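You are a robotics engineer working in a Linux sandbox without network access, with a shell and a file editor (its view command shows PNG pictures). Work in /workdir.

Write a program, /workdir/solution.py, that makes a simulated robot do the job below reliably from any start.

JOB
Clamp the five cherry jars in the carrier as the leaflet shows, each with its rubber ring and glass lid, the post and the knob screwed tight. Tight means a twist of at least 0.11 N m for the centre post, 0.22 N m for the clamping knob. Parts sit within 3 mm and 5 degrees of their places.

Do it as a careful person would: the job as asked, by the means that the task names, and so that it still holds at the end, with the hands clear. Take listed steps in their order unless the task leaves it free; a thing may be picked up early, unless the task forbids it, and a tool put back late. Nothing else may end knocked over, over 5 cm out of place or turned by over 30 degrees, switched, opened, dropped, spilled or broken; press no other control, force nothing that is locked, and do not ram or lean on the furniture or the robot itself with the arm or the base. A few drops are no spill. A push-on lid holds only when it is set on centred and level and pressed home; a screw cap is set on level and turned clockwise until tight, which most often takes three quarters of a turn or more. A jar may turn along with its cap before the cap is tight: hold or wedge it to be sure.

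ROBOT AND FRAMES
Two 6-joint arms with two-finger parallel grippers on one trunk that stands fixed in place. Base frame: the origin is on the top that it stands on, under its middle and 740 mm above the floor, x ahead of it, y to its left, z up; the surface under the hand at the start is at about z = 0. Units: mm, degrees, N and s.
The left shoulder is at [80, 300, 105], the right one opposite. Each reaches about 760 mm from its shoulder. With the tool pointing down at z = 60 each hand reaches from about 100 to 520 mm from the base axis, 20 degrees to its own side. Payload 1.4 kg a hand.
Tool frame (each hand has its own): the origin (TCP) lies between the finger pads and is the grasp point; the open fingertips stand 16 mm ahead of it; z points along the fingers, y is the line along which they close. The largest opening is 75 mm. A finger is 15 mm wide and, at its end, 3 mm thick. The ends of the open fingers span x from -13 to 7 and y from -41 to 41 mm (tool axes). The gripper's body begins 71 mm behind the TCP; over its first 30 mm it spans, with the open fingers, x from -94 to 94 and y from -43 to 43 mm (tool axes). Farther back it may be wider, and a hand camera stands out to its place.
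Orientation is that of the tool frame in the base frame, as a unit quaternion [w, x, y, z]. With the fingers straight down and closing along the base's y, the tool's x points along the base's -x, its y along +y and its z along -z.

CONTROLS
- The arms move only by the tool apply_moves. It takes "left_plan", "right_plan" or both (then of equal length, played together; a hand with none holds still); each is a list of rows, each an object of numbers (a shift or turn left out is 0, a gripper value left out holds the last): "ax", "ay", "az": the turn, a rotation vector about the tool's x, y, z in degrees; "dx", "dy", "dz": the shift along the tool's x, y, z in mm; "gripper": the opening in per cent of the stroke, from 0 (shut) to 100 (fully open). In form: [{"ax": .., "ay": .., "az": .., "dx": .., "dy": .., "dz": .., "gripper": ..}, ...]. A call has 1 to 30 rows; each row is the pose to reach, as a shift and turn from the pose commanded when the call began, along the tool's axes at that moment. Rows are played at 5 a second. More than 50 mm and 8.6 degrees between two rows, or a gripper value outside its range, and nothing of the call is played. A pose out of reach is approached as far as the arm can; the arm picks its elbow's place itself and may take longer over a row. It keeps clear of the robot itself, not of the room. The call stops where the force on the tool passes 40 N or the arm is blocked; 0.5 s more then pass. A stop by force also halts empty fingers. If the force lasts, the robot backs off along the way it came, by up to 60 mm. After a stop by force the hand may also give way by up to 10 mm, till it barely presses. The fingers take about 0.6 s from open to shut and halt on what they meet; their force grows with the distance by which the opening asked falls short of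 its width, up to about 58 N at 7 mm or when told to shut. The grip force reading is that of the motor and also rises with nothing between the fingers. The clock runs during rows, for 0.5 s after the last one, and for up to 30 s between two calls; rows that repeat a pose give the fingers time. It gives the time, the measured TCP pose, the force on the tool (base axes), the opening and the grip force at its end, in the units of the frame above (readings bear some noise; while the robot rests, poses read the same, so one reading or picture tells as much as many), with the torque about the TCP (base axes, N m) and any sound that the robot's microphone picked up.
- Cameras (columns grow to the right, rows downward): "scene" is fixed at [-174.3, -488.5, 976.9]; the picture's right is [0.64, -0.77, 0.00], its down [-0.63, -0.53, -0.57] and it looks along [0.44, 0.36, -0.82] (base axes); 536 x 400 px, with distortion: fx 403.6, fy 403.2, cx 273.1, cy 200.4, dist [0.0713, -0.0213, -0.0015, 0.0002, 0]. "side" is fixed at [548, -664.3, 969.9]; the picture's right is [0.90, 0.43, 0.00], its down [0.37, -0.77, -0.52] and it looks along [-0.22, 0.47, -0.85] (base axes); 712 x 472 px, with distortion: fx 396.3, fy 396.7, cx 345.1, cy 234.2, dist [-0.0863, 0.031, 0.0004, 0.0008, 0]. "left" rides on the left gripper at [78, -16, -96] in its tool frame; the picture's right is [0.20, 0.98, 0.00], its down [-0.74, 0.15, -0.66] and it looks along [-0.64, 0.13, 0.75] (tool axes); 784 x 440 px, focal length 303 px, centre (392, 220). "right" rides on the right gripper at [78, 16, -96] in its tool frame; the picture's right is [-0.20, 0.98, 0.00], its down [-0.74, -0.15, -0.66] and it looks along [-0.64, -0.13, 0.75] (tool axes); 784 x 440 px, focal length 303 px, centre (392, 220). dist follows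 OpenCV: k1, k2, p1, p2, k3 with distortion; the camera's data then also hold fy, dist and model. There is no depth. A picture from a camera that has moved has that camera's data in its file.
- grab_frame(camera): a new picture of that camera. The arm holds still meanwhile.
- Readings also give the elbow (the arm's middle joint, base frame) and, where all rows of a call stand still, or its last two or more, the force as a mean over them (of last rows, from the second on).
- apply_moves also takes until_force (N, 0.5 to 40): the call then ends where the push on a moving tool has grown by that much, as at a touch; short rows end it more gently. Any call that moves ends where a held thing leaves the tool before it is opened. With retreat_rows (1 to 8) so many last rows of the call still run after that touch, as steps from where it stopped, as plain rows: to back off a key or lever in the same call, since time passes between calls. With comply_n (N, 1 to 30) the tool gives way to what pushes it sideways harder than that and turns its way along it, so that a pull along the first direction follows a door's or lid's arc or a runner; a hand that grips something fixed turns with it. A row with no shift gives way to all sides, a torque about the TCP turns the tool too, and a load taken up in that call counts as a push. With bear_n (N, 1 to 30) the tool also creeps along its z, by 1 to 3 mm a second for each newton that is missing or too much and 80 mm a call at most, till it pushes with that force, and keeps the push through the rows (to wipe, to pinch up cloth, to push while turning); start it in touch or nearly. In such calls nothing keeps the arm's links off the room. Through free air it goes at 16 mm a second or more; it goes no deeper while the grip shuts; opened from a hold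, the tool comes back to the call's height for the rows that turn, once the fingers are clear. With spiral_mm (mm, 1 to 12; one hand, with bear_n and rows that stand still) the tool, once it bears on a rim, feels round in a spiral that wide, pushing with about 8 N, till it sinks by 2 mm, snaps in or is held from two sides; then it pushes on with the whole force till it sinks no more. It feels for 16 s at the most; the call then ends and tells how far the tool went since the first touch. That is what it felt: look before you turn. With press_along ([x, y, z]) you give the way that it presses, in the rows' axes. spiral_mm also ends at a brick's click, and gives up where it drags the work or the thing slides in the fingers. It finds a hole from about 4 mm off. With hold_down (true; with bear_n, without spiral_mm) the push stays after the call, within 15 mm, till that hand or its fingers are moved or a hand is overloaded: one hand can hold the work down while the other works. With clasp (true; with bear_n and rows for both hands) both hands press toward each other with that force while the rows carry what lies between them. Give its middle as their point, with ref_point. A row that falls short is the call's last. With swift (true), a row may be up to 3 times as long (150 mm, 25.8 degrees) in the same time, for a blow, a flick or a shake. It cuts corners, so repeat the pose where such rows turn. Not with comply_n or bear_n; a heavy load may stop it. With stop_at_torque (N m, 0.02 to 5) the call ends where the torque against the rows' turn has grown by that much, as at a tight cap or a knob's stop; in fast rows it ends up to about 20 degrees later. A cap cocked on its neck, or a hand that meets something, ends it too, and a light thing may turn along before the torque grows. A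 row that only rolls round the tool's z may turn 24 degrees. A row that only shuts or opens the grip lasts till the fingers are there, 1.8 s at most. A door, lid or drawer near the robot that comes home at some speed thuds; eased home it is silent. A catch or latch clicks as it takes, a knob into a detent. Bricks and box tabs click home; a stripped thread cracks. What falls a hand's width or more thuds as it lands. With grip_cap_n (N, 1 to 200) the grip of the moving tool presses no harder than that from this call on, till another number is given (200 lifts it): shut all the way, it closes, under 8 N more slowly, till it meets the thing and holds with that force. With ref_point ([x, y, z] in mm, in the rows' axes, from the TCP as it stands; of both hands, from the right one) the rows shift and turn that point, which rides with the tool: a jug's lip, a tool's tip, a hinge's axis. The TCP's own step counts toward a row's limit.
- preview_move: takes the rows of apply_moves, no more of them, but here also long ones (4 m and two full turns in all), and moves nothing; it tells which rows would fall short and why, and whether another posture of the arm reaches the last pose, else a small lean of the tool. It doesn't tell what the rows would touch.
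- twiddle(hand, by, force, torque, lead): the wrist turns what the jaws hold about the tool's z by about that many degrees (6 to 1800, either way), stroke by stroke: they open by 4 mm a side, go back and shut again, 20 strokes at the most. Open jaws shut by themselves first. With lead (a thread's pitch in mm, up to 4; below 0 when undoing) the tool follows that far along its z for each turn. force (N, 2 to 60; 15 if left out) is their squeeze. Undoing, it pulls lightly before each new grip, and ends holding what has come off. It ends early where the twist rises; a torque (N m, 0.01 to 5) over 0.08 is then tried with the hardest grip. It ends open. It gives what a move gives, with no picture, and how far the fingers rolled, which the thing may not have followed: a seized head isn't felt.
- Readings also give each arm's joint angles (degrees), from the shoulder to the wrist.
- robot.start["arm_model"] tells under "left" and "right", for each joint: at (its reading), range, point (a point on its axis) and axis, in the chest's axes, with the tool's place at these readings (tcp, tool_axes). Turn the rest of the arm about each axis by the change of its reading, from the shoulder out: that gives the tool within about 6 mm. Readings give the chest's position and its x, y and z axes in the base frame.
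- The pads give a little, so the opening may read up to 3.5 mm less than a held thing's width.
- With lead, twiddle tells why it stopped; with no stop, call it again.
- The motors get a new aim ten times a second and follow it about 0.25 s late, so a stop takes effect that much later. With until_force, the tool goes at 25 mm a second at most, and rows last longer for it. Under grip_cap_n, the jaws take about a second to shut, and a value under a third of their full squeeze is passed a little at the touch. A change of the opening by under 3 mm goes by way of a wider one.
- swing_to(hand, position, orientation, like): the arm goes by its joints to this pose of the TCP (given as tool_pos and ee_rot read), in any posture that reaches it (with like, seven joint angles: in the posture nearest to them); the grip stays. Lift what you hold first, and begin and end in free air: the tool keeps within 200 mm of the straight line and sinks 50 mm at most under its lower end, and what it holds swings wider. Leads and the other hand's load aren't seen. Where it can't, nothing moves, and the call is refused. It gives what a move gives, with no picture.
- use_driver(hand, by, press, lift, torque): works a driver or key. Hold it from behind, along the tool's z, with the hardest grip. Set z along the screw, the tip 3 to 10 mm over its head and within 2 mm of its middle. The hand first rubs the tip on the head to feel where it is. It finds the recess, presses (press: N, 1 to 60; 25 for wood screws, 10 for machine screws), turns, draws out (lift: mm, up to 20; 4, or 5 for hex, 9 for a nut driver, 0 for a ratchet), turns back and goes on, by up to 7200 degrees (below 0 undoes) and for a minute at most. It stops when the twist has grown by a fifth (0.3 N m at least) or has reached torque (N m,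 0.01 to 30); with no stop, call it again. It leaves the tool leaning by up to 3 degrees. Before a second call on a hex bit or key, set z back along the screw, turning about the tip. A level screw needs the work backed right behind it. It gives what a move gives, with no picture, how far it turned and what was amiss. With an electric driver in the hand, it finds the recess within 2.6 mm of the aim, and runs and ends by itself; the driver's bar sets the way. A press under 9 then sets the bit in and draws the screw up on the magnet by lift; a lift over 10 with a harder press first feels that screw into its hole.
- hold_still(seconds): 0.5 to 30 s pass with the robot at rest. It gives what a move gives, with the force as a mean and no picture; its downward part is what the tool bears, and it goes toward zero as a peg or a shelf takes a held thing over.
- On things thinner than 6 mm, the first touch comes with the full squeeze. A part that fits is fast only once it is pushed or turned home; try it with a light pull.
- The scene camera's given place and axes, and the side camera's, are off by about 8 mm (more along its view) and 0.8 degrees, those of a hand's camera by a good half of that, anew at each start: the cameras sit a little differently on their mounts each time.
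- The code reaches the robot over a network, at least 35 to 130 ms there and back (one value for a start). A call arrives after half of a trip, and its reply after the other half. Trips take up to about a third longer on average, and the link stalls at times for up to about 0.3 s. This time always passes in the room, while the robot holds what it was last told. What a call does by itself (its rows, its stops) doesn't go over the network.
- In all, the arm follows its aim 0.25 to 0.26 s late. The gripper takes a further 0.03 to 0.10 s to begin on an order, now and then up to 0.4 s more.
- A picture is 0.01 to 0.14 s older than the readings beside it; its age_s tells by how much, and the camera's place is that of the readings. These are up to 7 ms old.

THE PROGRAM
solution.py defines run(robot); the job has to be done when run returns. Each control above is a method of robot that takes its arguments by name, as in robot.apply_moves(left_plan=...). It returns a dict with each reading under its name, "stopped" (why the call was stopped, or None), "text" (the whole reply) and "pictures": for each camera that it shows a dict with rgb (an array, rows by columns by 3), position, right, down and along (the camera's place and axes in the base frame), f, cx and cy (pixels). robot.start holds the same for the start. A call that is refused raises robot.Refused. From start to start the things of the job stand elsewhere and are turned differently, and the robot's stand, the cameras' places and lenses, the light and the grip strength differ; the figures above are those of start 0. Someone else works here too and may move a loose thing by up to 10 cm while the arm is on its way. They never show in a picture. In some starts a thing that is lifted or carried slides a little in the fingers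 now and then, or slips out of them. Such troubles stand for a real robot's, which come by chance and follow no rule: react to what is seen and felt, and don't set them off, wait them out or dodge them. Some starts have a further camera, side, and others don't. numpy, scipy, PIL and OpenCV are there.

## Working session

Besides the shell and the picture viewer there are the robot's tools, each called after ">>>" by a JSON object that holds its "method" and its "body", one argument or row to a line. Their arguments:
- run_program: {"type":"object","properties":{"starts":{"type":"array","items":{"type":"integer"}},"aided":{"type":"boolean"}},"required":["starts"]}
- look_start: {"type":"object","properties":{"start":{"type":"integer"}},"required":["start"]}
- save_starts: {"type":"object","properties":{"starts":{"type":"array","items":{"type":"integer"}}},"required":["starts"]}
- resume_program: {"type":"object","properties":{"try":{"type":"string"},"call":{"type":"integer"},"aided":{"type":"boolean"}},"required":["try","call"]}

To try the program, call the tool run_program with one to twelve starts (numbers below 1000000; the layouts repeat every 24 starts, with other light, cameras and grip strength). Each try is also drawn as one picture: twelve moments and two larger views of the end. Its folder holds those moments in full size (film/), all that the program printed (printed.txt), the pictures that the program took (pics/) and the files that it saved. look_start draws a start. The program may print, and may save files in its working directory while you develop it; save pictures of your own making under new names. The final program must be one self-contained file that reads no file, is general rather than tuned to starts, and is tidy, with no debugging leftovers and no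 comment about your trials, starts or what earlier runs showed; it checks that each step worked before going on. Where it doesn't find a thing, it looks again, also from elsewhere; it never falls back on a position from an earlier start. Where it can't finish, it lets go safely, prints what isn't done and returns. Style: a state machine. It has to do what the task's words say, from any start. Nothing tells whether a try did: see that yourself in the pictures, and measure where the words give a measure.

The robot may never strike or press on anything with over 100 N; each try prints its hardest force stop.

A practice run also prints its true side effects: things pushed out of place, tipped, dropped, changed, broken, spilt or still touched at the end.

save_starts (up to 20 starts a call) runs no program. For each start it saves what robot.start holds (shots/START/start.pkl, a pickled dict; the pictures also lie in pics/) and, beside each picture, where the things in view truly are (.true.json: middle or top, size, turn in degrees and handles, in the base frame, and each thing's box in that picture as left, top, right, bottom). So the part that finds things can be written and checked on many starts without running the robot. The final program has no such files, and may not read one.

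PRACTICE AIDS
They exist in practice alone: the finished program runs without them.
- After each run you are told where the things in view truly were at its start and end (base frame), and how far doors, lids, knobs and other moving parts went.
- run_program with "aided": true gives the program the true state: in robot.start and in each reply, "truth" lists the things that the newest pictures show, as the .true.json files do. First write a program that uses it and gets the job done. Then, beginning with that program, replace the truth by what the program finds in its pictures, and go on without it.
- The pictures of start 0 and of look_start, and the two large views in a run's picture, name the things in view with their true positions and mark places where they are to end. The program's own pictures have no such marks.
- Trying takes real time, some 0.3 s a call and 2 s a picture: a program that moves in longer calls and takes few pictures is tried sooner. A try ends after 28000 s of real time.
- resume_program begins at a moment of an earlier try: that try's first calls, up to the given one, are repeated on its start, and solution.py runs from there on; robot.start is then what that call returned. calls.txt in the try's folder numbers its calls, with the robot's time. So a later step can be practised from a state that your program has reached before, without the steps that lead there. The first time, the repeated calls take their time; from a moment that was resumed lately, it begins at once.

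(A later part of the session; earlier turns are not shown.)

```bash
cd /workdir && cat dev/build.py && wc -l src/*.py && cat src/j_job.py
```

```text
import sys,glob
parts=sorted(glob.glob('/workdir/src/*.py'))
parts.insert(2,'/workdir/dev/dims.py') if not glob.glob('/workdir/src/c_*.py') else None
parts+=['/workdir/'+a for a in sys.argv[1:]]
s=''.join(open(p).read().rstrip('\n')+'\n' for p in parts)
compile(s,'solution.py','exec'); open('/workdir/solution.py','w').write(s); print(len(s.splitlines()),'lines')
   167 src/a_kin.py
    94 src/b_solids.py
    43 src/c_parts.py
   299 src/d_picture.py
   178 src/e_belief.py
   338 src/f_scene.py
   148 src/f_tfallen.py
   211 src/g_room.py
   120 src/h_body.py
   317 src/i_grasp.py
   506 src/j_job.py
  2421 total


# ---------------------------------------------------------------- the job

# The leaflet's steps, with the height of each part on its holder.
STEPS = {"post": 6.3, "jar": 8., "ring": 65.5, "lid": 67.5, "star": 88.6, "washer": 112.4, "knob": 122.4}
# For the screwed parts: the twist to reach, and the height above their places under which the thread has begun.
TORQUES, THREADS = {"post": .18, "knob": .33}, {"post": 7.2, "knob": 9.2}
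# Postures of the right arm whose pictures together cover its half of the table.
SURVEY = np.array([(25, -12, 78, 70, 0, 0), (22, 0, 95, 80, -45, 90), (0, 15, 75, 82, -45, 90),
                   (-6, -16, 104, 83, 10, 85), (-30, 8, 85, 82, -45, 90), (-58, -3, 95, 83, -42, 90),
                   (-88, 12, 72, 82, -40, 105), (-45, -18, 104, 83, -10, -85), (-6, 15, 78, 81, 44, -105)], float)
# A missing thing is sought at these distances round its last place, then from over these spots.
AROUND = (0, 35, 35, 70, 70, 70, 120, 120, 120)
LOOKOUTS = [(x, y) for y in (0, 200, -200, 400, -400) for x in (220, 400)] + [(120, 140), (120, -140)]
# At most so many states without progress, tries to seat a part, turns of a thread, and twists of the jars.
PATIENCE, PECKS, TURNS, TWISTS = 90, 6, 10, 14
# Newtons for each mm that a hand is kept from where it is sent.
GIVE = 2.


def places_for(scene, kind):
    """The places of a kind that are still empty."""
    carrier, raised = scene.one("carrier"), shift(z=STEPS[kind])
    if kind == "jar":
        places = [Place(carrier, raised @ turn(Z, angle) @ shift(POCKET_RADIUS)) for angle in FIVE]
    else:
        places = [Place(holder, raised) for holder in (scene.all("jar") if kind in ("ring", "lid") else [carrier])]
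    return [place for place in places
            if not any(thing.placed and norm(thing.at - place.pose[:3, 3]) < 20 for thing in scene.all(kind))]


def offset_of(thing, place):
    """How far a thing is from its place: sideways, above, in tilt and in the turn that counts."""
    local = inv(place.pose) @ thing.pose
    period = 360 / len(turns_of(thing.kind))
    turned = abs(wrap(yaw_of(local), period)) if period > YAW_STEP else 0
    return np.array([norm(local[:2, 3]), local[2, 3], tilt_of(local), turned])


def sits(thing, place):
    """Whether a part is down in its place, which then centres it, or for a screwed part on its thread."""
    limits = [4.5, 3 + THREADS.get(thing.kind, 0), 5, 180 if thing.kind == "ring" else 4.5]
    borne_out = (thing.fallen or thing.parent is place.holder) and thing.credit > .5
    return borne_out and (np.abs(offset_of(thing, place)) < limits).all()


class State(Enum):
    SURVEY = "survey"
    CHOOSE = "choose"
    SEARCH = "search"
    APPROACH = "approach"
    GRASP = "grasp"
    CARRY = "carry"
    TUMBLE = "tumble"
    SEAT = "seat"
    HOOK = "hook"
    RELEASE = "release"
    CHECK = "check"
    STRADDLE = "straddle"
    TIGHTEN = "tighten"
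    TWIST = "twist"
    RECOVER = "recover"
    FINISH = "finish"


class Job:
    """The state machine: each state's method does its step and returns the next state."""

    def __init__(self, robot):
        self.scene = Scene()
        self.body = Body(robot, self.scene)
        self.arm = self.thing = self.grasp_pose = self.place = self.stroke = None
        self.turn, self.patience, self.mishaps, self.searches = 0., PATIENCE, 0, 0
        self.tight, self.twisted, self.shots = set(), [], []

    def run(self, state=State.SURVEY):
        while state:
            self.patience -= 1
            try:
                state = self.step(state)
            except (Trouble, ValueError) as trouble:
                print(f"Trouble in the step '{state.value}': {trouble}")
                state = None if state is State.FINISH else State.RECOVER if self.patience > -30 else State.FINISH
        for kind in STEPS:
            if not self.scene.one("carrier") or places_for(self.scene, kind) or kind in TORQUES.keys() - self.tight:
                print(f"Not done: {kind}")

    def step(self, state):
        return getattr(self, state.value)()

    # ------------------------------------------------------------ shared moves

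    def use(self, arm):
        """Make an arm the working one; the other is parked."""
        if self.arm not in (arm, None):
            self.body.travel(self.arm, PARKED[self.arm.hand])
        self.arm = arm

    def look(self, *wanted):
        """Take a picture with the working arm, and learn from it."""
        arm, scene, rgb = self.arm, self.scene, self.body.shoot(self.arm)
        picture = scene.picture_of(arm, rgb)
        scene.follow(arm, picture, wanted)
        scene.refind(arm, picture)
        return Shot(arm, arm.gap, arm.camera, rgb)

    def holds(self):
        """Whether the gap between the fingers is that of the part."""
        width = GRIPS[self.thing.kind].width
        return max(width - 5.5, 1.5) < self.arm.gap < width + 3

    def watch(self):
        """Look at the held part and at the carrier."""
        self.look(self.thing, self.scene.one("carrier"))
        if not self.holds():
            raise Trouble(f"the {self.thing.kind} is not in the hand")

    def eludes(self, planned, distance, angle):
        """Whether the part is gone, or shifted or turned by more than this from the pose that was planned for."""
        change = difference(self.thing.pose, planned)
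        return self.thing.credit < .5 or norm(change[:3]) > distance or abs(change[5]) > angle

    def lose(self):
        """Note that the part has left the hand and lies somewhere below."""
        self.arm.held, self.thing.credit, self.searches = None, 0, 0
        self.thing.put(upright([*self.thing.at[:2], 0]), unplaced(self.thing.kind), fallen=True)

    def taking(self, height=0.):
        """Tool pose for the planned grasp, or so far before it."""
        tool = resting(self.thing.pose) @ self.grasp_pose
        return tool @ shift(z=-height) if self.thing.fallen else shift(z=height) @ tool

    def placing(self, height=0.):
        """Tool pose that has the held thing in its place, or so far above it."""
        return shift(z=height) @ landing(self.thing.kind, self.place, turn(Z, self.turn) @ inv(self.thing.local))

    def highest(self, pose_at, low, high):
        """The posture at the greatest height that leaves the arm some room."""
        qs = self.arm.joints_for(pose_at(np.linspace(high, low, 6)))
        room = np.minimum(joint_room(qs), Room(self.scene, self.arm).clearance(qs) / 2)
        return qs[np.argmax(room > min(3, room.max() - .01))]

    def lower(self, aim, heights):
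        """Go down by stages to these heights over aim, till something is in the way; tell how far short it ended."""
        arm, bore = self.arm, self.arm.bears
        for stage, height in enumerate(heights):
            self.body.glide(arm, shift(z=height - heights[stage - 1]) @ arm.pose if stage else shift(z=height) @ aim, 4)
            short = arm.pose[2, 3] - aim[2, 3] - height
            if short + (arm.bears - bore) / GIVE > 3.5:
                break
        return max(short, 0)

    @property
    def mouth(self):
        return GRIPS[self.thing.kind].mouth * (self.place.holder is not None)

    # ------------------------------------------------------------ states

    def survey(self):
        scene, body, shots = self.scene, self.body, []
        for hand, arm in scene.arms.items():
            body.sweep(arm, np.array([arm.q[0], -5, 72, 70, 0, 0]))
            body.sweep(arm, PARKED[hand])
        for hand, arm in scene.arms.items():
            for q in SURVEY:
                body.sweep(arm, MIRRORED[hand] * q)
                shots.append((arm, arm.q, body.shoot(arm)))
            body.sweep(arm, PARKED[hand])
        frontal = shots[::len(SURVEY)]
        scene.survey([shot for i, shot in enumerate(shots) if i % len(SURVEY)] + frontal)
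        body.take(body.reply)
        return State.CHOOSE

    def choose(self):
        """Find the first step that is not done, and a way to do it."""
        scene = self.scene
        if self.patience < 0:
            return State.FINISH
        if scene.one("stand") and not scene.one("post"):
            scene.add("post", shift(z=7), [.7, .7, .5, 1, 1, 17], scene.one("stand")).credit = 1
        self.thing = scene.one("carrier")
        if self.thing is None or scene.missed("carrier"):
            return State.SEARCH
        for kind in STEPS:
            for thing, place in product(scene.all(kind), places_for(scene, kind)):
                if sits(thing, place):
                    if thing.fallen:
                        thing.put(inv(place.holder.pose) @ thing.pose, [1, 1, 1, 1, 1, 3], place.holder)
                    thing.placed, self.patience, self.searches = True, PATIENCE, 0
            places = places_for(scene, kind)
            if places:
                break
            if kind in TORQUES and kind not in self.tight:
                self.thing = scene.one(kind)
                return State.STRADDLE
            if kind == "ring" and len(self.twisted) < TWISTS and not any(lid.placed for lid in scene.all("lid")):
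                rings = [ring for ring in scene.all(kind) if ring.placed and abs(yaw_of(ring.local)) > 3.5]
                if rings:
                    self.twisted.append(min(rings, key=self.twisted.count))
                    self.thing = self.twisted[-1].parent
                    return State.STRADDLE
        else:
            return State.FINISH
        return self.choose_part(kind, places)

    def choose_part(self, kind, places):
        """A part that has gone missing, has fallen or sits badly comes before the others."""
        scene, missed = self.scene, self.scene.missed(kind)
        things = [thing for thing in scene.all(kind) if not thing.placed and thing not in missed]
        if not things or missed and self.searches < 8:
            self.thing = next(iter(missed), None)
            return State.SEARCH
        for thing in things:
            if any(thing.parent is place.holder for place in places):
                things, places = [thing], [min(places, key=lambda place: offset_of(thing, place)[0])]
                break
        fallen = [thing for thing in things if thing.fallen]
        plan = fallen and plan_for(scene, fallen, places) or plan_for(scene, things, places)
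        if plan is None:
            self.thing = things[0]
            self.thing.fallen = True
            return State.SEARCH
        self.use(plan.arm)
        self.shots = []
        self.thing, self.grasp_pose, self.place = plan.thing, plan.grasp, plan.place
        return State.APPROACH

    def search(self):
        """Look from one more place: round where the thing was last, then all over the table.

        A thing that turns up elsewhere and askew is sought there once more, from close by.
        """
        scene, thing, spots = self.scene, self.thing, LOOKOUTS
        if thing:
            spots = [thing.at[:2] + polar(radius, 137 * i) for i, radius in enumerate(AROUND)] + spots
        arm, posture = lookout(scene, spots[self.searches % len(spots)], 137 * self.searches)
        self.searches += 1
        self.use(arm)
        self.body.travel(arm, posture, gap=OPEN)
        self.shots = self.shots[-4:] + [self.look(thing)]
        missing = thing and thing.kind in STEPS and thing.credit < .5
        if missing and self.searches > 1 and len(self.shots) > 2 and locate(scene, thing, self.shots):
            if thing.fallen and norm(thing.at[:2] - spots[0]) > 20:
                thing.credit, self.searches = 0, 0
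            else:
                self.look(thing)
        return State.CHOOSE

    def approach(self):
        thing, planned = self.thing, self.thing.pose
        over, gap = GRIPS[thing.kind].over, (release_gap if thing.fallen else approach_gap)(thing.kind)
        for short in (90, 0):
            self.body.travel(self.arm, self.highest(self.taking, over, over + 15), short, gap)
            self.look(thing)
            if self.eludes(planned, 12, 12):
                return State.CHOOSE
        return State.GRASP

    def grasp(self):
        body, arm, thing, grip = self.body, self.arm, self.thing, GRIPS[self.thing.kind]
        planned, bore = thing.pose, arm.bears
        for height in (grip.over / 2.5, 0):
            body.glide(arm, self.taking(height), 8)
            if norm(difference(arm.pose, self.taking(height))[:3]) + (arm.bears - bore) / GIVE > 11:
                arm.bar()
                raise Trouble(f"the hand does not get to the {thing.kind}")
            self.look(thing)
            if self.eludes(planned, 8, 25):
                raise Trouble(f"the {thing.kind} is not where it was")
        for _ in range(2):
            kept_up = (arm.pose - self.taking())[2, 3] if arm.bears > bore + 5 else 0
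            body.settle(arm, shift(z=kept_up) @ self.taking(), 1.3, 1)
        body.grip(arm, 0, grip.force)
        if not self.holds():
            raise Trouble(f"the fingers missed the {thing.kind}")
        local = inv(arm.pose) @ thing.pose
        local[1, 3] += .8 * (inv(self.grasp_pose)[1, 3] - local[1, 3])
        sigma = [2.5, .8, .8, 2, 1.5, 6] if thing.kind == "ring" else [1, .4, .8, .7, 1.5, 5 * bool(PERIOD[thing.kind])]
        sigma, lift = (np.maximum(sigma, [2, 0, 2, 3, 4, 3]), 70) if thing.fallen else (sigma, grip.lift)
        thing.put(local, sigma, arm)
        arm.held, self.mishaps = thing, 0
        body.rise(arm, lift)
        self.watch()
        return State.CARRY if self.place else State.TUMBLE

    def tumble(self):
        """Let the part go over a bare spot, turned as well as the grip allows, to be found and taken anew."""
        body, arm, thing = self.body, self.arm, self.thing
        tool = dropping(self.scene, arm, thing)
        if tool is None:
            raise Trouble(f"there is nowhere to lay the {thing.kind}")
        body.travel(arm, arm.joints_for(shift(z=25) @ tool))
        self.watch()
        body.glide(arm, tool, 5)
        body.grip(arm, release_gap(thing.kind))
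        thing.tumbles += 1
        self.lose()
        body.glide(arm, tool @ shift(z=-25), 8)
        return State.RECOVER

    def carry(self):
        body, arm, thing, place = self.body, self.arm, self.thing, self.place
        hover, planned, turns = self.mouth + HOVER, place.pose, turns_of(thing.kind)
        table = place_merits(self.scene, arm, thing, place, turn(Z, turns) @ inv(thing.local))
        if not table.any():
            raise Trouble(f"the {thing.kind} cannot be put down as it is held")
        self.turn = turns[table.argmax()]
        for short in (90, 0):
            body.travel(arm, self.highest(self.placing, hover, hover + 20), short)
            self.watch()
            if norm(place.pose[:3, 3] - planned[:3, 3]) > 12:
                return State.CARRY
        body.glide(arm, self.placing(hover), 6)
        self.watch()
        return State.HOOK if thing.kind == "ring" and self.mouth else State.SEAT

    def hook(self):
        """Lower a ring with its far side round the neck, and draw it back against the glass."""
        body, arm = self.body, self.arm
        outward = (fingertip(self.placing()) - self.place.pose[:3, 3]) / WALL * [1, 1, 0]
        body.glide(arm, shift(*-1.2 * outward) @ self.placing(4), 4)
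        self.watch()
        body.glide(arm, shift(*-1.2 * outward) @ self.placing(.3), 3)
        body.glide(arm, shift(*1.3 * outward) @ self.placing(), 2)
        return State.RELEASE

    def seat(self):
        """Lower the part; where it lands on a rim or jams, lift it, aim anew and try again."""
        body, arm, thing, place, mouth = self.body, self.arm, self.thing, self.place, self.mouth
        screwed = mouth and thing.kind in THREADS
        heights = [mouth - 4] if screwed else np.linspace(-1.5, mouth - 3.5, 1 + int((mouth + 2) / 4.5))[::-1]
        for peck in range(PECKS):
            aside = shift(*polar(.7 * (peck > 1), 137 * peck))
            body.glide(arm, aside @ self.placing(mouth + 2), 4)
            body.settle(arm, aside @ self.placing(mouth + 2), .9, 1)
            short = self.lower(aside @ self.placing(), heights)
            self.watch()
            sideways, above, tilt, _ = offset_of(thing, place)
            if screwed:
                down = above + np.clip(sideways - 1, 0, 1) < THREADS[thing.kind] + .1 * peck and sideways < 4
            else:
                down = above < min(mouth / 2 or 8, 6) and (sideways < 3 or not mouth)
            down = down and tilt < 4 and not thing.strayed
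            if down and screwed and thing.kind == "knob":
                if self.catches():
                    return State.RELEASE
            elif down:
                if short > 2 and not screwed:
                    body.glide(arm, shift(z=short - 1) @ arm.pose)
                return State.RELEASE
            else:
                body.glide(arm, shift(z=short + max(mouth + 4 - above, 3)) @ arm.pose, 5)
                self.watch()
        raise Trouble(f"the {thing.kind} does not go on")

    def catches(self):
        """Turn the held part a little onto its thread, and try it with a light pull."""
        body, arm, thing = self.body, self.arm, self.thing
        level = thing.at[2]
        body.glide(arm, upright(thing.at, START_TURN) @ shift(*-thing.at) @ arm.pose)
        for pull in (max(arm.bears / GIVE, 0) + 5, 3, 3):
            body.glide(arm, shift(z=pull) @ arm.pose, 4)
            self.watch()
            if thing.at[2] > level + 2:
                return False
            if arm.bears < -7:
                break
        body.glide(arm, shift(z=arm.bears / GIVE + 1) @ arm.pose, 4)
        return True

    def release(self):
        body, arm, thing, place = self.body, self.arm, self.thing, self.place
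        body.grip(arm, release_gap(thing.kind))
        local, yaw_sigma = inv(place.pose) @ thing.pose, 3 * bool(PERIOD[thing.kind])
        if place.holder is None:
            at, sigma = [*local[:2, 3], 0], flat(2, yaw_sigma)
        elif thing.kind in THREADS:
            at, sigma = [0, 0, local[2, 3]], [.1, .1, 1, .2, .2, yaw_sigma]
        else:
            at, sigma = [0, 0, 0], [.6, .6, .4, .2, .2, yaw_sigma]
            place.holder.loosen(flat(.8 * (place.holder.kind == "jar")))
        thing.put(place.local @ upright(at, yaw_of(local) * bool(PERIOD[thing.kind])), sigma, place.holder)
        arm.held = None
        body.rise(arm, GRIPS[thing.kind].over)
        return State.CHECK

    def check(self):
        """See where the part has come to rest."""
        self.look(self.thing)
        if not self.thing.seen:
            self.body.rise(self.arm, 35)
            self.look(self.thing)
        return State.CHOOSE

    def turning(self, yaw, height=0.):
        """Tool pose at a yaw about the part that is turned, or so far above it."""
        return shift(z=height) @ upright(self.thing.at) @ turn(Z, yaw) @ self.stroke.grasp

    def first_yaw(self):
        """Where the next stroke begins: as far back as may be, on the post's flats, or midway for a jar."""
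        first = self.stroke.first
        if self.thing.kind == "jar":
            return (first + self.stroke.last) / 2
        return first - (first - yaw_of(self.thing.pose) - 30) % 60 * (self.thing.kind == "post")

    def straddle(self):
        body, thing = self.body, self.thing
        self.stroke = stroke_for(self.scene, thing)
        if self.stroke.merit <= 0:
            raise Trouble(f"no hand can turn the {thing.kind}")
        self.use(self.stroke.arm)
        over, yaw = GRIPS[thing.kind].over, self.first_yaw()
        posture = self.highest(lambda height: self.turning(yaw, height), .6 * over, over + 10)
        body.travel(self.arm, posture, gap=approach_gap(thing.kind))
        self.look(thing)
        body.glide(self.arm, self.turning(yaw, 5), 8)
        self.look(thing)
        return State.TIGHTEN if thing.kind in TORQUES else State.TWIST

    def swing(self, start, end, press, step):
        """Rows that take the hand round the part."""
        return paced(self.arm.hand, self.arm.joints_for(self.turning(np.linspace(start, end, 25), -press)), step)

    def tighten(self):
        """Stroke by stroke, till the twist rises again at once in a fresh grip."""
        body, arm, thing, kind = self.body, self.arm, self.thing, self.thing.kind
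        risen, yaw, total = False, self.first_yaw(), 0
        while total < 360 * TURNS:
            body.glide(arm, self.turning(yaw))
            body.settle(arm, self.turning(yaw), 2, 1)
            body.grip(arm, 0, 40)
            if abs(arm.gap - GRIPS[kind].width) > 4:
                thing.placed, thing.credit = False, 0
                raise Trouble(f"the fingers missed the {kind}")
            before = yaw_of(arm.pose @ inv(self.stroke.grasp))
            rows = self.swing(yaw, self.stroke.last, 1.5, 12 if risen else 40)
            stopped = body.attempt(arm, rows, stop_at_torque=TORQUES[kind])
            after = yaw_of(arm.pose @ inv(self.stroke.grasp))
            turned = (before - after + 30) % 360 - 30
            total += max(turned, 45)
            thing.local = thing.local @ turn(Z, wrap(after - 30 - yaw_of(thing.pose), 60))
            thing.loosen([0, 0, .4, 0, 0, 5 * bool(PERIOD[kind])])
            thing.parent.loosen(flat(1, .7))
            body.grip(arm, release_gap(kind))
            self.look(thing, thing.parent)
            again, risen = risen and turned < 25, "torque" in (stopped or "")
            if risen and again and thing.local[2, 3] < STEPS[kind] + 4:
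                self.tight.add(kind)
                self.patience = PATIENCE
                body.rise(arm, GRIPS[kind].over)
                return State.CHOOSE
            reached, yaw = yaw - turned, self.first_yaw()
            body.play(arm, self.swing(reached, yaw, 0, 40))
        self.patience -= 30
        raise Trouble(f"the {kind} does not get tight")

    def twist(self):
        """Turn a jar in its pocket till its ring's tab points outward."""
        body, arm, ring, yaw = self.body, self.arm, self.twisted[-1], self.first_yaw()
        body.glide(arm, self.turning(yaw))
        body.settle(arm, self.turning(yaw), 1.3)
        body.grip(arm, 0, 20)
        before = yaw_of(arm.pose @ inv(self.stroke.grasp))
        body.play(arm, self.swing(yaw, np.clip(yaw - yaw_of(ring.local), self.stroke.last, self.stroke.first), 0, 15))
        ring.local = turn(Z, yaw_of(arm.pose @ inv(self.stroke.grasp)) - before) @ ring.local
        ring.loosen(flat(.3, 2))
        body.grip(arm, release_gap("jar"))
        body.rise(arm, GRIPS["jar"].over)
        self.look(ring)
        return State.CHOOSE

    def recover(self):
        """Get clear; go on with the part if it is still in the hand, else let go and see how things stand."""
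        body, arm, thing = self.body, self.arm, self.thing
        if arm is None:
            return State.FINISH
        self.mishaps += 1
        if arm.held and self.holds():
            body.rise(arm, 12 + (self.mouth if self.place and offset_of(thing, self.place)[0] < 20 else 0))
            self.look(thing)
            if self.mishaps > 1 or self.patience < 0:
                self.place = halfway_stop(self.scene, arm, thing)
            return State.CARRY if self.place else State.TUMBLE
        body.grip(arm, arm.gap + 10)
        if arm.held:
            self.lose()
        body.rise(arm, 45)
        self.shots = [self.look()]
        return State.CHOOSE

    def finish(self):
        """Set down what is still held, and leave the hands clear."""
        body, arm = self.body, self.arm
        if arm and arm.held:
            way = arm.joints_for(shift(z=np.linspace(0, -arm.held.at[2] - 5, 20)) @ arm.pose)
            body.attempt(arm, paced(arm.hand, np.vstack([arm.q, way[joint_room(way) > 0]]), 5), until_force=10)
            body.grip(arm, arm.gap + 10)
            arm.held.put(arm.held.pose, flat(5))
            arm.held = None
            body.rise(arm, 60)
        self.use(None)


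def run(robot):
    Job(robot).run()
```

```bash
cd /workdir && sed -n 120,215p runs/033_start233/trace.txt | cut -c1-220
```

```text
  147 2r hand[0.1 -1.1 -0.9 0.1 0.3 0.0] F[-1 1 -0] Tz -0.01 gap 55.0/34  
  148 5r rel[-52.4 216.5 17.5] tilt 0.1 yaw -0 F[-0 1 -3] Tz 0.00 gap 55.0/34  
  149 LOOK seen rel[-52.4 215.2 17.3] tilt 0.4 yaw -0 crrrljj inhand[0.9 -0.0 -0.7 -0.3 -0.4 0.0]
149 CARRY jar  t=355 cpu=51
  150 28r rel[-8.4 87.4 45.3] tilt 0.7 yaw 135 F[-4 2 -3] Tz -0.02 gap 55.0/36  
  151 LOOK seen STRAYED-jar rel[1.3 93.1 42.7] tilt 11.8 yaw 135 crrljj inhand[1.5 -0.2 2.3 -1.3 -11.5 -0.0]
  152 11r rel[-1.2 2.0 41.6] tilt 0.7 yaw 165 F[1 0 -2] Tz -0.02 gap 55.0/36  
  153 LOOK UNSEEN rel[-0.8 2.3 41.0] tilt 0.9 yaw 165 crrljP inhand[1.5 -0.2 2.3 -1.3 -11.5 -0.0]
  154 6r rel[-4.6 -2.2 26.8] tilt 0.8 yaw 166 F[0 2 8] Tz 0.00 gap 55.0/35  
  155 LOOK UNSEEN rel[-4.3 -1.8 27.8] tilt 0.9 yaw 166 crrjP inhand[1.5 -0.2 2.3 -1.3 -11.5 -0.0]
155 SEAT jar  t=369 cpu=54
  156 6r rel[-3.3 -3.4 24.4] tilt 1.5 yaw 167 F[3 5 19] Tz -0.02 gap 55.0/36  
  157 3r rel[-3.2 -3.3 21.7] tilt 1.6 yaw 166 F[2 7 25] Tz 0.10 gap 55.0/36  
  158 5r rel[-4.6 -2.8 16.0] tilt 1.8 yaw 166 F[1 8 32] Tz 0.14 gap 55.0/36  
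  159 LOOK UNSEEN STRAYED-carrier rel[-6.7 -0.4 16.7] tilt 1.7 yaw 167 cj inhand[1.5 -0.2 2.3 -1.3 -11.5 -0.0]
  160 4r rel[-5.2 -1.0 21.2] tilt 1.0 yaw 167 F[0 9 26] Tz 0.12 gap 55.0/37  
  161 LOOK UNSEEN rel[-4.1 -0.6 22.2] tilt 0.9 yaw 167 rrljP inhand[1.5 -0.2 2.3 -1.3 -11.5 -0.0]
  162 4r rel[-5.6 0.6 17.2] tilt 1.1 yaw 166 F[0 10 30] Tz 0.15 gap 55.0/37  
  163 3r rel[-5.3 0.5 17.0] tilt 1.1 yaw 165 F[-2 9 30] Tz 0.18 gap 55.0/36  
  164 4r rel[-4.7 -1.7 23.8] tilt 1.5 yaw 165 F[-1 5 11] Tz 0.03 gap 55.0/37 STOP stopped in row 4 (left hand): the force on the tool passed its limit at 41 N (the readings are from after the  stops so far: 1, the hardes
TROUBLE stopped in row 4 (left hand): the force on the tool passed its limit at 41 N (the readings are from after the stop); the commanded pose is now the measured one
164 RECOVER jar  t=384 cpu=57
  165 5r rel[-2.9 1.2 40.9] tilt 0.5 yaw 165 F[-3 3 -4] Tz 0.00 gap 55.0/36  stops so far: 1, the hardest at 41 N
  166 LOOK UNSEEN rel[-2.7 0.9 38.8] tilt 0.8 yaw 165 rrljP inhand[1.5 -0.2 2.3 -1.3 -11.5 -0.0]
166 CARRY jar  t=385 cpu=58
  167 LOOK UNSEEN STRAYED-carrier rel[-0.6 -2.0 39.0] tilt 0.9 yaw 164 crrljP inhand[1.5 -0.2 2.3 -1.3 -11.5 -0.0]
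  168 3r rel[-1.7 1.4 38.1] tilt 0.4 yaw 165 F[3 -2 -2] Tz -0.01 gap 55.0/37  stops so far: 1, the hardest at 41 N
  169 LOOK UNSEEN rel[-2.6 1.2 37.2] tilt 0.6 yaw 165 crrljP inhand[1.5 -0.2 2.3 -1.3 -11.5 -0.0]
  170 5r rel[-2.9 -4.9 24.3] tilt 1.1 yaw 166 F[-1 -0 2] Tz 0.00 gap 55.0/36  stops so far: 1, the hardest at 41 N
  171 LOOK UNSEEN rel[-3.1 -5.1 25.2] tilt 1.3 yaw 166 crrljP inhand[1.5 -0.2 2.3 -1.3 -11.5 -0.0]
171 SEAT jar  t=392 cpu=62
  172 5r rel[-2.7 -3.9 22.7] tilt 1.5 yaw 166 F[-1 2 8] Tz 0.00 gap 55.0/37  stops so far: 1, the hardest at 41 N
  173 3r rel[-2.8 -4.4 21.2] tilt 1.5 yaw 166 F[3 2 17] Tz -0.11 gap 55.0/37  stops so far: 1, the hardest at 41 N
  174 5r rel[-4.6 -3.3 17.6] tilt 1.6 yaw 166 F[3 5 28] Tz -0.06 gap 55.0/36  stops so far: 1, the hardest at 41 N
  175 LOOK UNSEEN rel[-4.3 -3.7 17.3] tilt 1.8 yaw 166 ljP inhand[1.5 -0.2 2.3 -1.3 -11.5 -0.0]
  176 5r rel[-2.1 -4.7 20.9] tilt 1.4 yaw 166 F[-3 4 13] Tz 0.03 gap 55.0/37  stops so far: 1, the hardest at 41 N
  177 LOOK UNSEEN rel[-2.1 -4.7 22.0] tilt 1.5 yaw 166 rljP inhand[1.5 -0.2 2.3 -1.3 -11.5 -0.0]
  178 5r rel[-1.9 -3.9 20.9] tilt 1.3 yaw 166 F[2 2 21] Tz -0.01 gap 55.0/37  stops so far: 1, the hardest at 41 N
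  179 3r rel[-2.1 -3.3 19.7] tilt 1.2 yaw 166 F[-3 2 24] Tz 0.03 gap 55.0/37  stops so far: 1, the hardest at 41 N
  180 5r rel[-4.0 -2.1 14.0] tilt 1.1 yaw 166 F[1 3 30] Tz -0.11 gap 55.0/37  stops so far: 1, the hardest at 41 N
  181 LOOK UNSEEN STRAYED-carrier rel[-6.5 -0.7 14.0] tilt 1.0 yaw 167 cj inhand[1.5 -0.2 2.3 -1.3 -11.5 -0.0]
  182 4r rel[-4.7 -1.8 19.2] tilt 0.8 yaw 167 F[-1 4 24] Tz 0.03 gap 55.0/37  stops so far: 1, the hardest at 41 N
  183 LOOK UNSEEN rel[-4.6 -1.7 19.2] tilt 0.7 yaw 167 crljP inhand[1.5 -0.2 2.3 -1.3 -11.5 -0.0]
  184 4r rel[-5.2 -0.5 17.4] tilt 0.8 yaw 166 F[-2 2 26] Tz 0.04 gap 55.0/36  stops so far: 1, the hardest at 41 N
  185 3r rel[-4.0 0.0 17.6] tilt 1.0 yaw 165 F[-2 1 26] Tz 0.06 gap 55.0/36  stops so far: 1, the hardest at 41 N
  186 4r rel[-5.2 0.6 12.7] tilt 0.9 yaw 165 F[-4 2 30] Tz -0.12 gap 55.0/36  stops so far: 1, the hardest at 41 N
  187 LOOK UNSEEN rel[-2.6 1.5 14.6] tilt 0.6 yaw 165 rr inhand[1.5 -0.2 2.3 -1.3 -11.5 -0.0]
  188 4r rel[-1.0 0.3 18.0] tilt 0.4 yaw 165 F[-3 3 27] Tz -0.01 gap 55.0/37  stops so far: 1, the hardest at 41 N
  189 LOOK UNSEEN STRAYED-carrier rel[-4.9 -0.8 17.9] tilt 0.4 yaw 165 c inhand[1.5 -0.2 2.3 -1.3 -11.5 -0.0]
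  190 4r rel[-3.6 1.8 16.4] tilt 0.9 yaw 165 F[-6 3 26] Tz 0.05 gap 55.0/37  stops so far: 1, the hardest at 41 N
  191 3r rel[-4.6 2.5 15.6] tilt 0.8 yaw 165 F[-4 -0 29] Tz -0.18 gap 55.0/36  stops so far: 1, the hardest at 41 N
  192 4r rel[-5.1 2.4 13.4] tilt 1.1 yaw 165 F[-3 1 32] Tz -0.21 gap 55.0/36  stops so far: 1, the hardest at 41 N
  193 LOOK UNSEEN rel[-5.0 1.8 13.2] tilt 1.1 yaw 165 r inhand[1.5 -0.2 2.3 -1.3 -11.5 -0.0]
  194 4r rel[-3.7 0.3 18.5] tilt 0.8 yaw 165 F[-5 3 27] Tz 0.03 gap 55.0/36  stops so far: 1, the hardest at 41 N
  195 LOOK UNSEEN rel[-3.7 0.3 18.5] tilt 0.8 yaw 165  inhand[1.5 -0.2 2.3 -1.3 -11.5 -0.0]
  196 4r rel[-4.1 -0.3 16.3] tilt 0.9 yaw 165 F[-6 4 28] Tz -0.01 gap 55.0/36  stops so far: 1, the hardest at 41 N
  197 3r rel[-4.0 0.5 16.8] tilt 0.5 yaw 166 F[-4 2 29] Tz -0.16 gap 55.0/36  stops so far: 1, the hardest at 41 N
  198 4r rel[-4.8 1.4 12.9] tilt 1.3 yaw 166 F[-9 3 32] Tz 0.02 gap 55.0/37  stops so far: 1, the hardest at 41 N
  199 LOOK UNSEEN rel[-5.1 1.6 13.2] tilt 1.2 yaw 166 r inhand[1.5 -0.2 2.3 -1.3 -11.5 -0.0]
  200 4r rel[-3.5 1.0 16.9] tilt 0.8 yaw 166 F[-8 4 26] Tz 0.05 gap 55.0/36  stops so far: 1, the hardest at 41 N
  201 LOOK UNSEEN rel[-3.7 0.5 17.6] tilt 0.4 yaw 166 lP inhand[1.5 -0.2 2.3 -1.3 -11.5 -0.0]
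  202 4r rel[-3.8 0.5 16.2] tilt 0.7 yaw 165 F[-8 5 27] Tz 0.05 gap 55.0/36  stops so far: 1, the hardest at 41 N
  203 3r rel[-3.3 1.0 17.3] tilt 0.9 yaw 165 F[-10 4 26] Tz 0.07 gap 55.0/36  stops so far: 1, the hardest at 41 N
  204 4r rel[-4.1 1.7 14.1] tilt 1.0 yaw 165 F[-8 2 32] Tz -0.07 gap 55.0/36  stops so far: 1, the hardest at 41 N
  205 LOOK seen STRAYED-jar rel[-1.8 4.1 1.7] tilt 2.0 yaw 165 rrlj inhand[-2.4 -0.1 14.1 -1.0 -13.9 -0.0]
  206 6r rel[0.1 4.1 8.6] tilt 3.0 yaw 165 F[-8 2 16] Tz -0.08 gap 55.0/36  stops so far: 1, the hardest at 41 N
  207 LOOK seen STRAYED-jar rel[-2.0 1.4 1.2] tilt 1.0 yaw 165 j inhand[-3.9 0.2 21.3 -1.2 -10.0 -0.0]
TROUBLE the jar does not go on
207 RECOVER jar  t=443 cpu=77
  208 5r rel[8.2 17.4 10.9] tilt 5.1 yaw 165 F[-8 -0 -4] Tz -0.08 gap 55.0/36  stops so far: 1, the hardest at 41 N
  209 LOOK UNSEEN rel[5.2 17.5 8.2] tilt 4.6 yaw 165 rrljj inhand[-3.9 0.2 21.3 -1.2 -10.0 -0.0]
209 CARRY jar  t=446 cpu=78
  210 30r rel[43.7 -38.5 38.7] tilt 9.2 yaw 86 F[4 -1 -1] Tz 0.05 gap 55.0/36  stops so far: 1, the hardest at 41 N
  211 2r rel[43.3 -37.1 38.9] tilt 9.1 yaw 84 F[-1 1 -3] Tz 0.01 gap 55.0/37  stops so far: 1, the hardest at 41 N
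  212 LOOK seen STRAYED-carrier STRAYED-jar rel[36.1 -33.2 32.8] tilt 4.3 yaw 84 crrrlrrjjP inhand[-3.7 0.2 25.8 -1.7 0.3 0.1]
  213 20r rel[-2.9 0.6 28.4] tilt 0.2 yaw -7 F[2 -0 -1] Tz 0.02 gap 55.0/37  stops so far: 1, the hardest at 41 N
  214 LOOK seen rel[-2.9 1.0 28.4] tilt 0.4 yaw -7 crrrljjP inhand[-3.7 0.1 25.7 -1.6 0.3 0.1]
  215 6r rel[1.2 0.5 7.2] tilt 0.0 yaw -8 F[-0 1 -2] Tz -0.03 gap 55.0/36  stops so far: 1, the hardest at 41 N
  216 LOOK seen rel[0.6 0.9 7.4] tilt 0.2 yaw -8 crrrljj inhand[-3.7 0.1 25.7 -1.7 0.3 0.1]
216 SEAT jar  t=465 cpu=83
  217 4r rel[-0.0 0.1 1.4] tilt 0.2 yaw -7 F[-0 0 -3] Tz -0.01 gap 55.0/37  stops so far: 1, the hardest at 41 N
  218 3r rel[-0.2 1.0 0.3] tilt 0.1 yaw -7 F[1 -1 5] Tz 0.02 gap 55.0/36  stops so far: 1, the hardest at 41 N
  219 LOOK seen rel[-0.4 0.0 0.6] tilt 0.2 yaw -7 crrrljj inhand[-3.7 0.1 25.7 -1.7 0.3 0.1]
219 RELEASE jar  t=469 cpu=84
  220 2r rel[-0.4 -0.4 0.7] tilt 0.2 yaw -7 F[-0 -1 -0] Tz -0.02 gap 65.9/0  stops so far: 1, the hardest at 41 N
  221 8r rel[-0.4 -0.4 0.0] tilt 0.0 yaw 0 F[-0 -1 -1] Tz 0.00 gap 65.9/0  stops so far: 1, the hardest at 41 N
221 CHECK jar  t=474 cpu=84
  222 LOOK seen STRAYED-jar rel[3.9 12.7 0.0] tilt 0.0 yaw 0 crrrljjP 
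222 CHOOSE   t=474 cpu=85
222 APPROACH jar left at [259 511 -0] pitch 0 -> [394 50 8] t=474 cpu=89
  223 30r hand[22.8 -106.1 68.7 -0.1 0.3 -95.3] F[0 -0 -0] Tz -0.07 gap 74.9/0  stops so far: 1, the hardest at 41 N
  224 7r hand[21.4 -77.6 68.2 -0.1 0.1 -62.9] F[1 1 1] Tz 0.02 gap 74.9/0  stops so far: 1, the hardest at 41 N
  225 LOOK seen hand[22.2 -77.3 67.1 -0.3 0.3 -63.1] rjj 
  226 13r hand[-0.5 -1.9 62.0 0.2 -0.2 0.8] F[1 2 0] Tz -0.04 gap 74.9/0  stops so far: 1, the hardest at 41 N
  227 LOOK seen hand[0.0 -1.4 61.1 0.3 -0.1 0.7] jj 
227 GRASP jar  t=492 cpu=90
```

```bash
cd /workdir && python dev/build.py && awk 'length>120' solution.py | wc -l && grep -nE "truth|open\(|trace|hook\b|debug|TODO|start [0-9]" solution.py | head; md5sum solution.py; cp solution.py tmp/final_v1.py; head -40 solution.py
```

```text
2421 lines
0
1972:    HOOK = "hook"
2233:    def hook(self):
48b070bf54c381ec49174fd7e6ce132a  solution.py
"""Clamp five cherry jars in their carrier: post, jars, rings, lids, star, washer, knob.

The hand cameras find the parts by fitting the outlines of simple solids. One Kalman filter holds the parts' poses
together with the arms' own errors, so that each picture corrects both. Grasps and ways are chosen for clearance.
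Job, at the end of the file, is the state machine that takes the leaflet's steps in their order.

Units are mm and degrees; poses are 4x4 matrices in the base frame unless said otherwise.
"""
from enum import Enum
from itertools import product
from operator import itemgetter
from typing import NamedTuple

import cv2
import numpy as np
from scipy.sparse.csgraph import dijkstra
from scipy.spatial.transform import Rotation

# ---------------------------------------------------------------- poses

UP = np.array([0., 0., 1.])
X, Y, Z = 0, 1, 2


def turn(axis, angle):
    """Pose (or stack of poses) that turns about a coordinate axis."""
    a = np.radians(angle)
    i, j = (axis + 1) % 3, (axis + 2) % 3
    T = np.tile(np.eye(4), np.shape(a) + (1, 1))
    T[..., i, i] = T[..., j, j] = np.cos(a)
    T[..., j, i] = np.sin(a)
    T[..., i, j] = -np.sin(a)
    return T


def shift(x=0., y=0., z=0.):
    """Pose (or stack of poses) that shifts."""
    p = np.stack(np.broadcast_arrays(x, y, z), -1)
    T = np.tile(np.eye(4), p.shape[:-1] + (1, 1))
    T[..., :3, 3] = p
```

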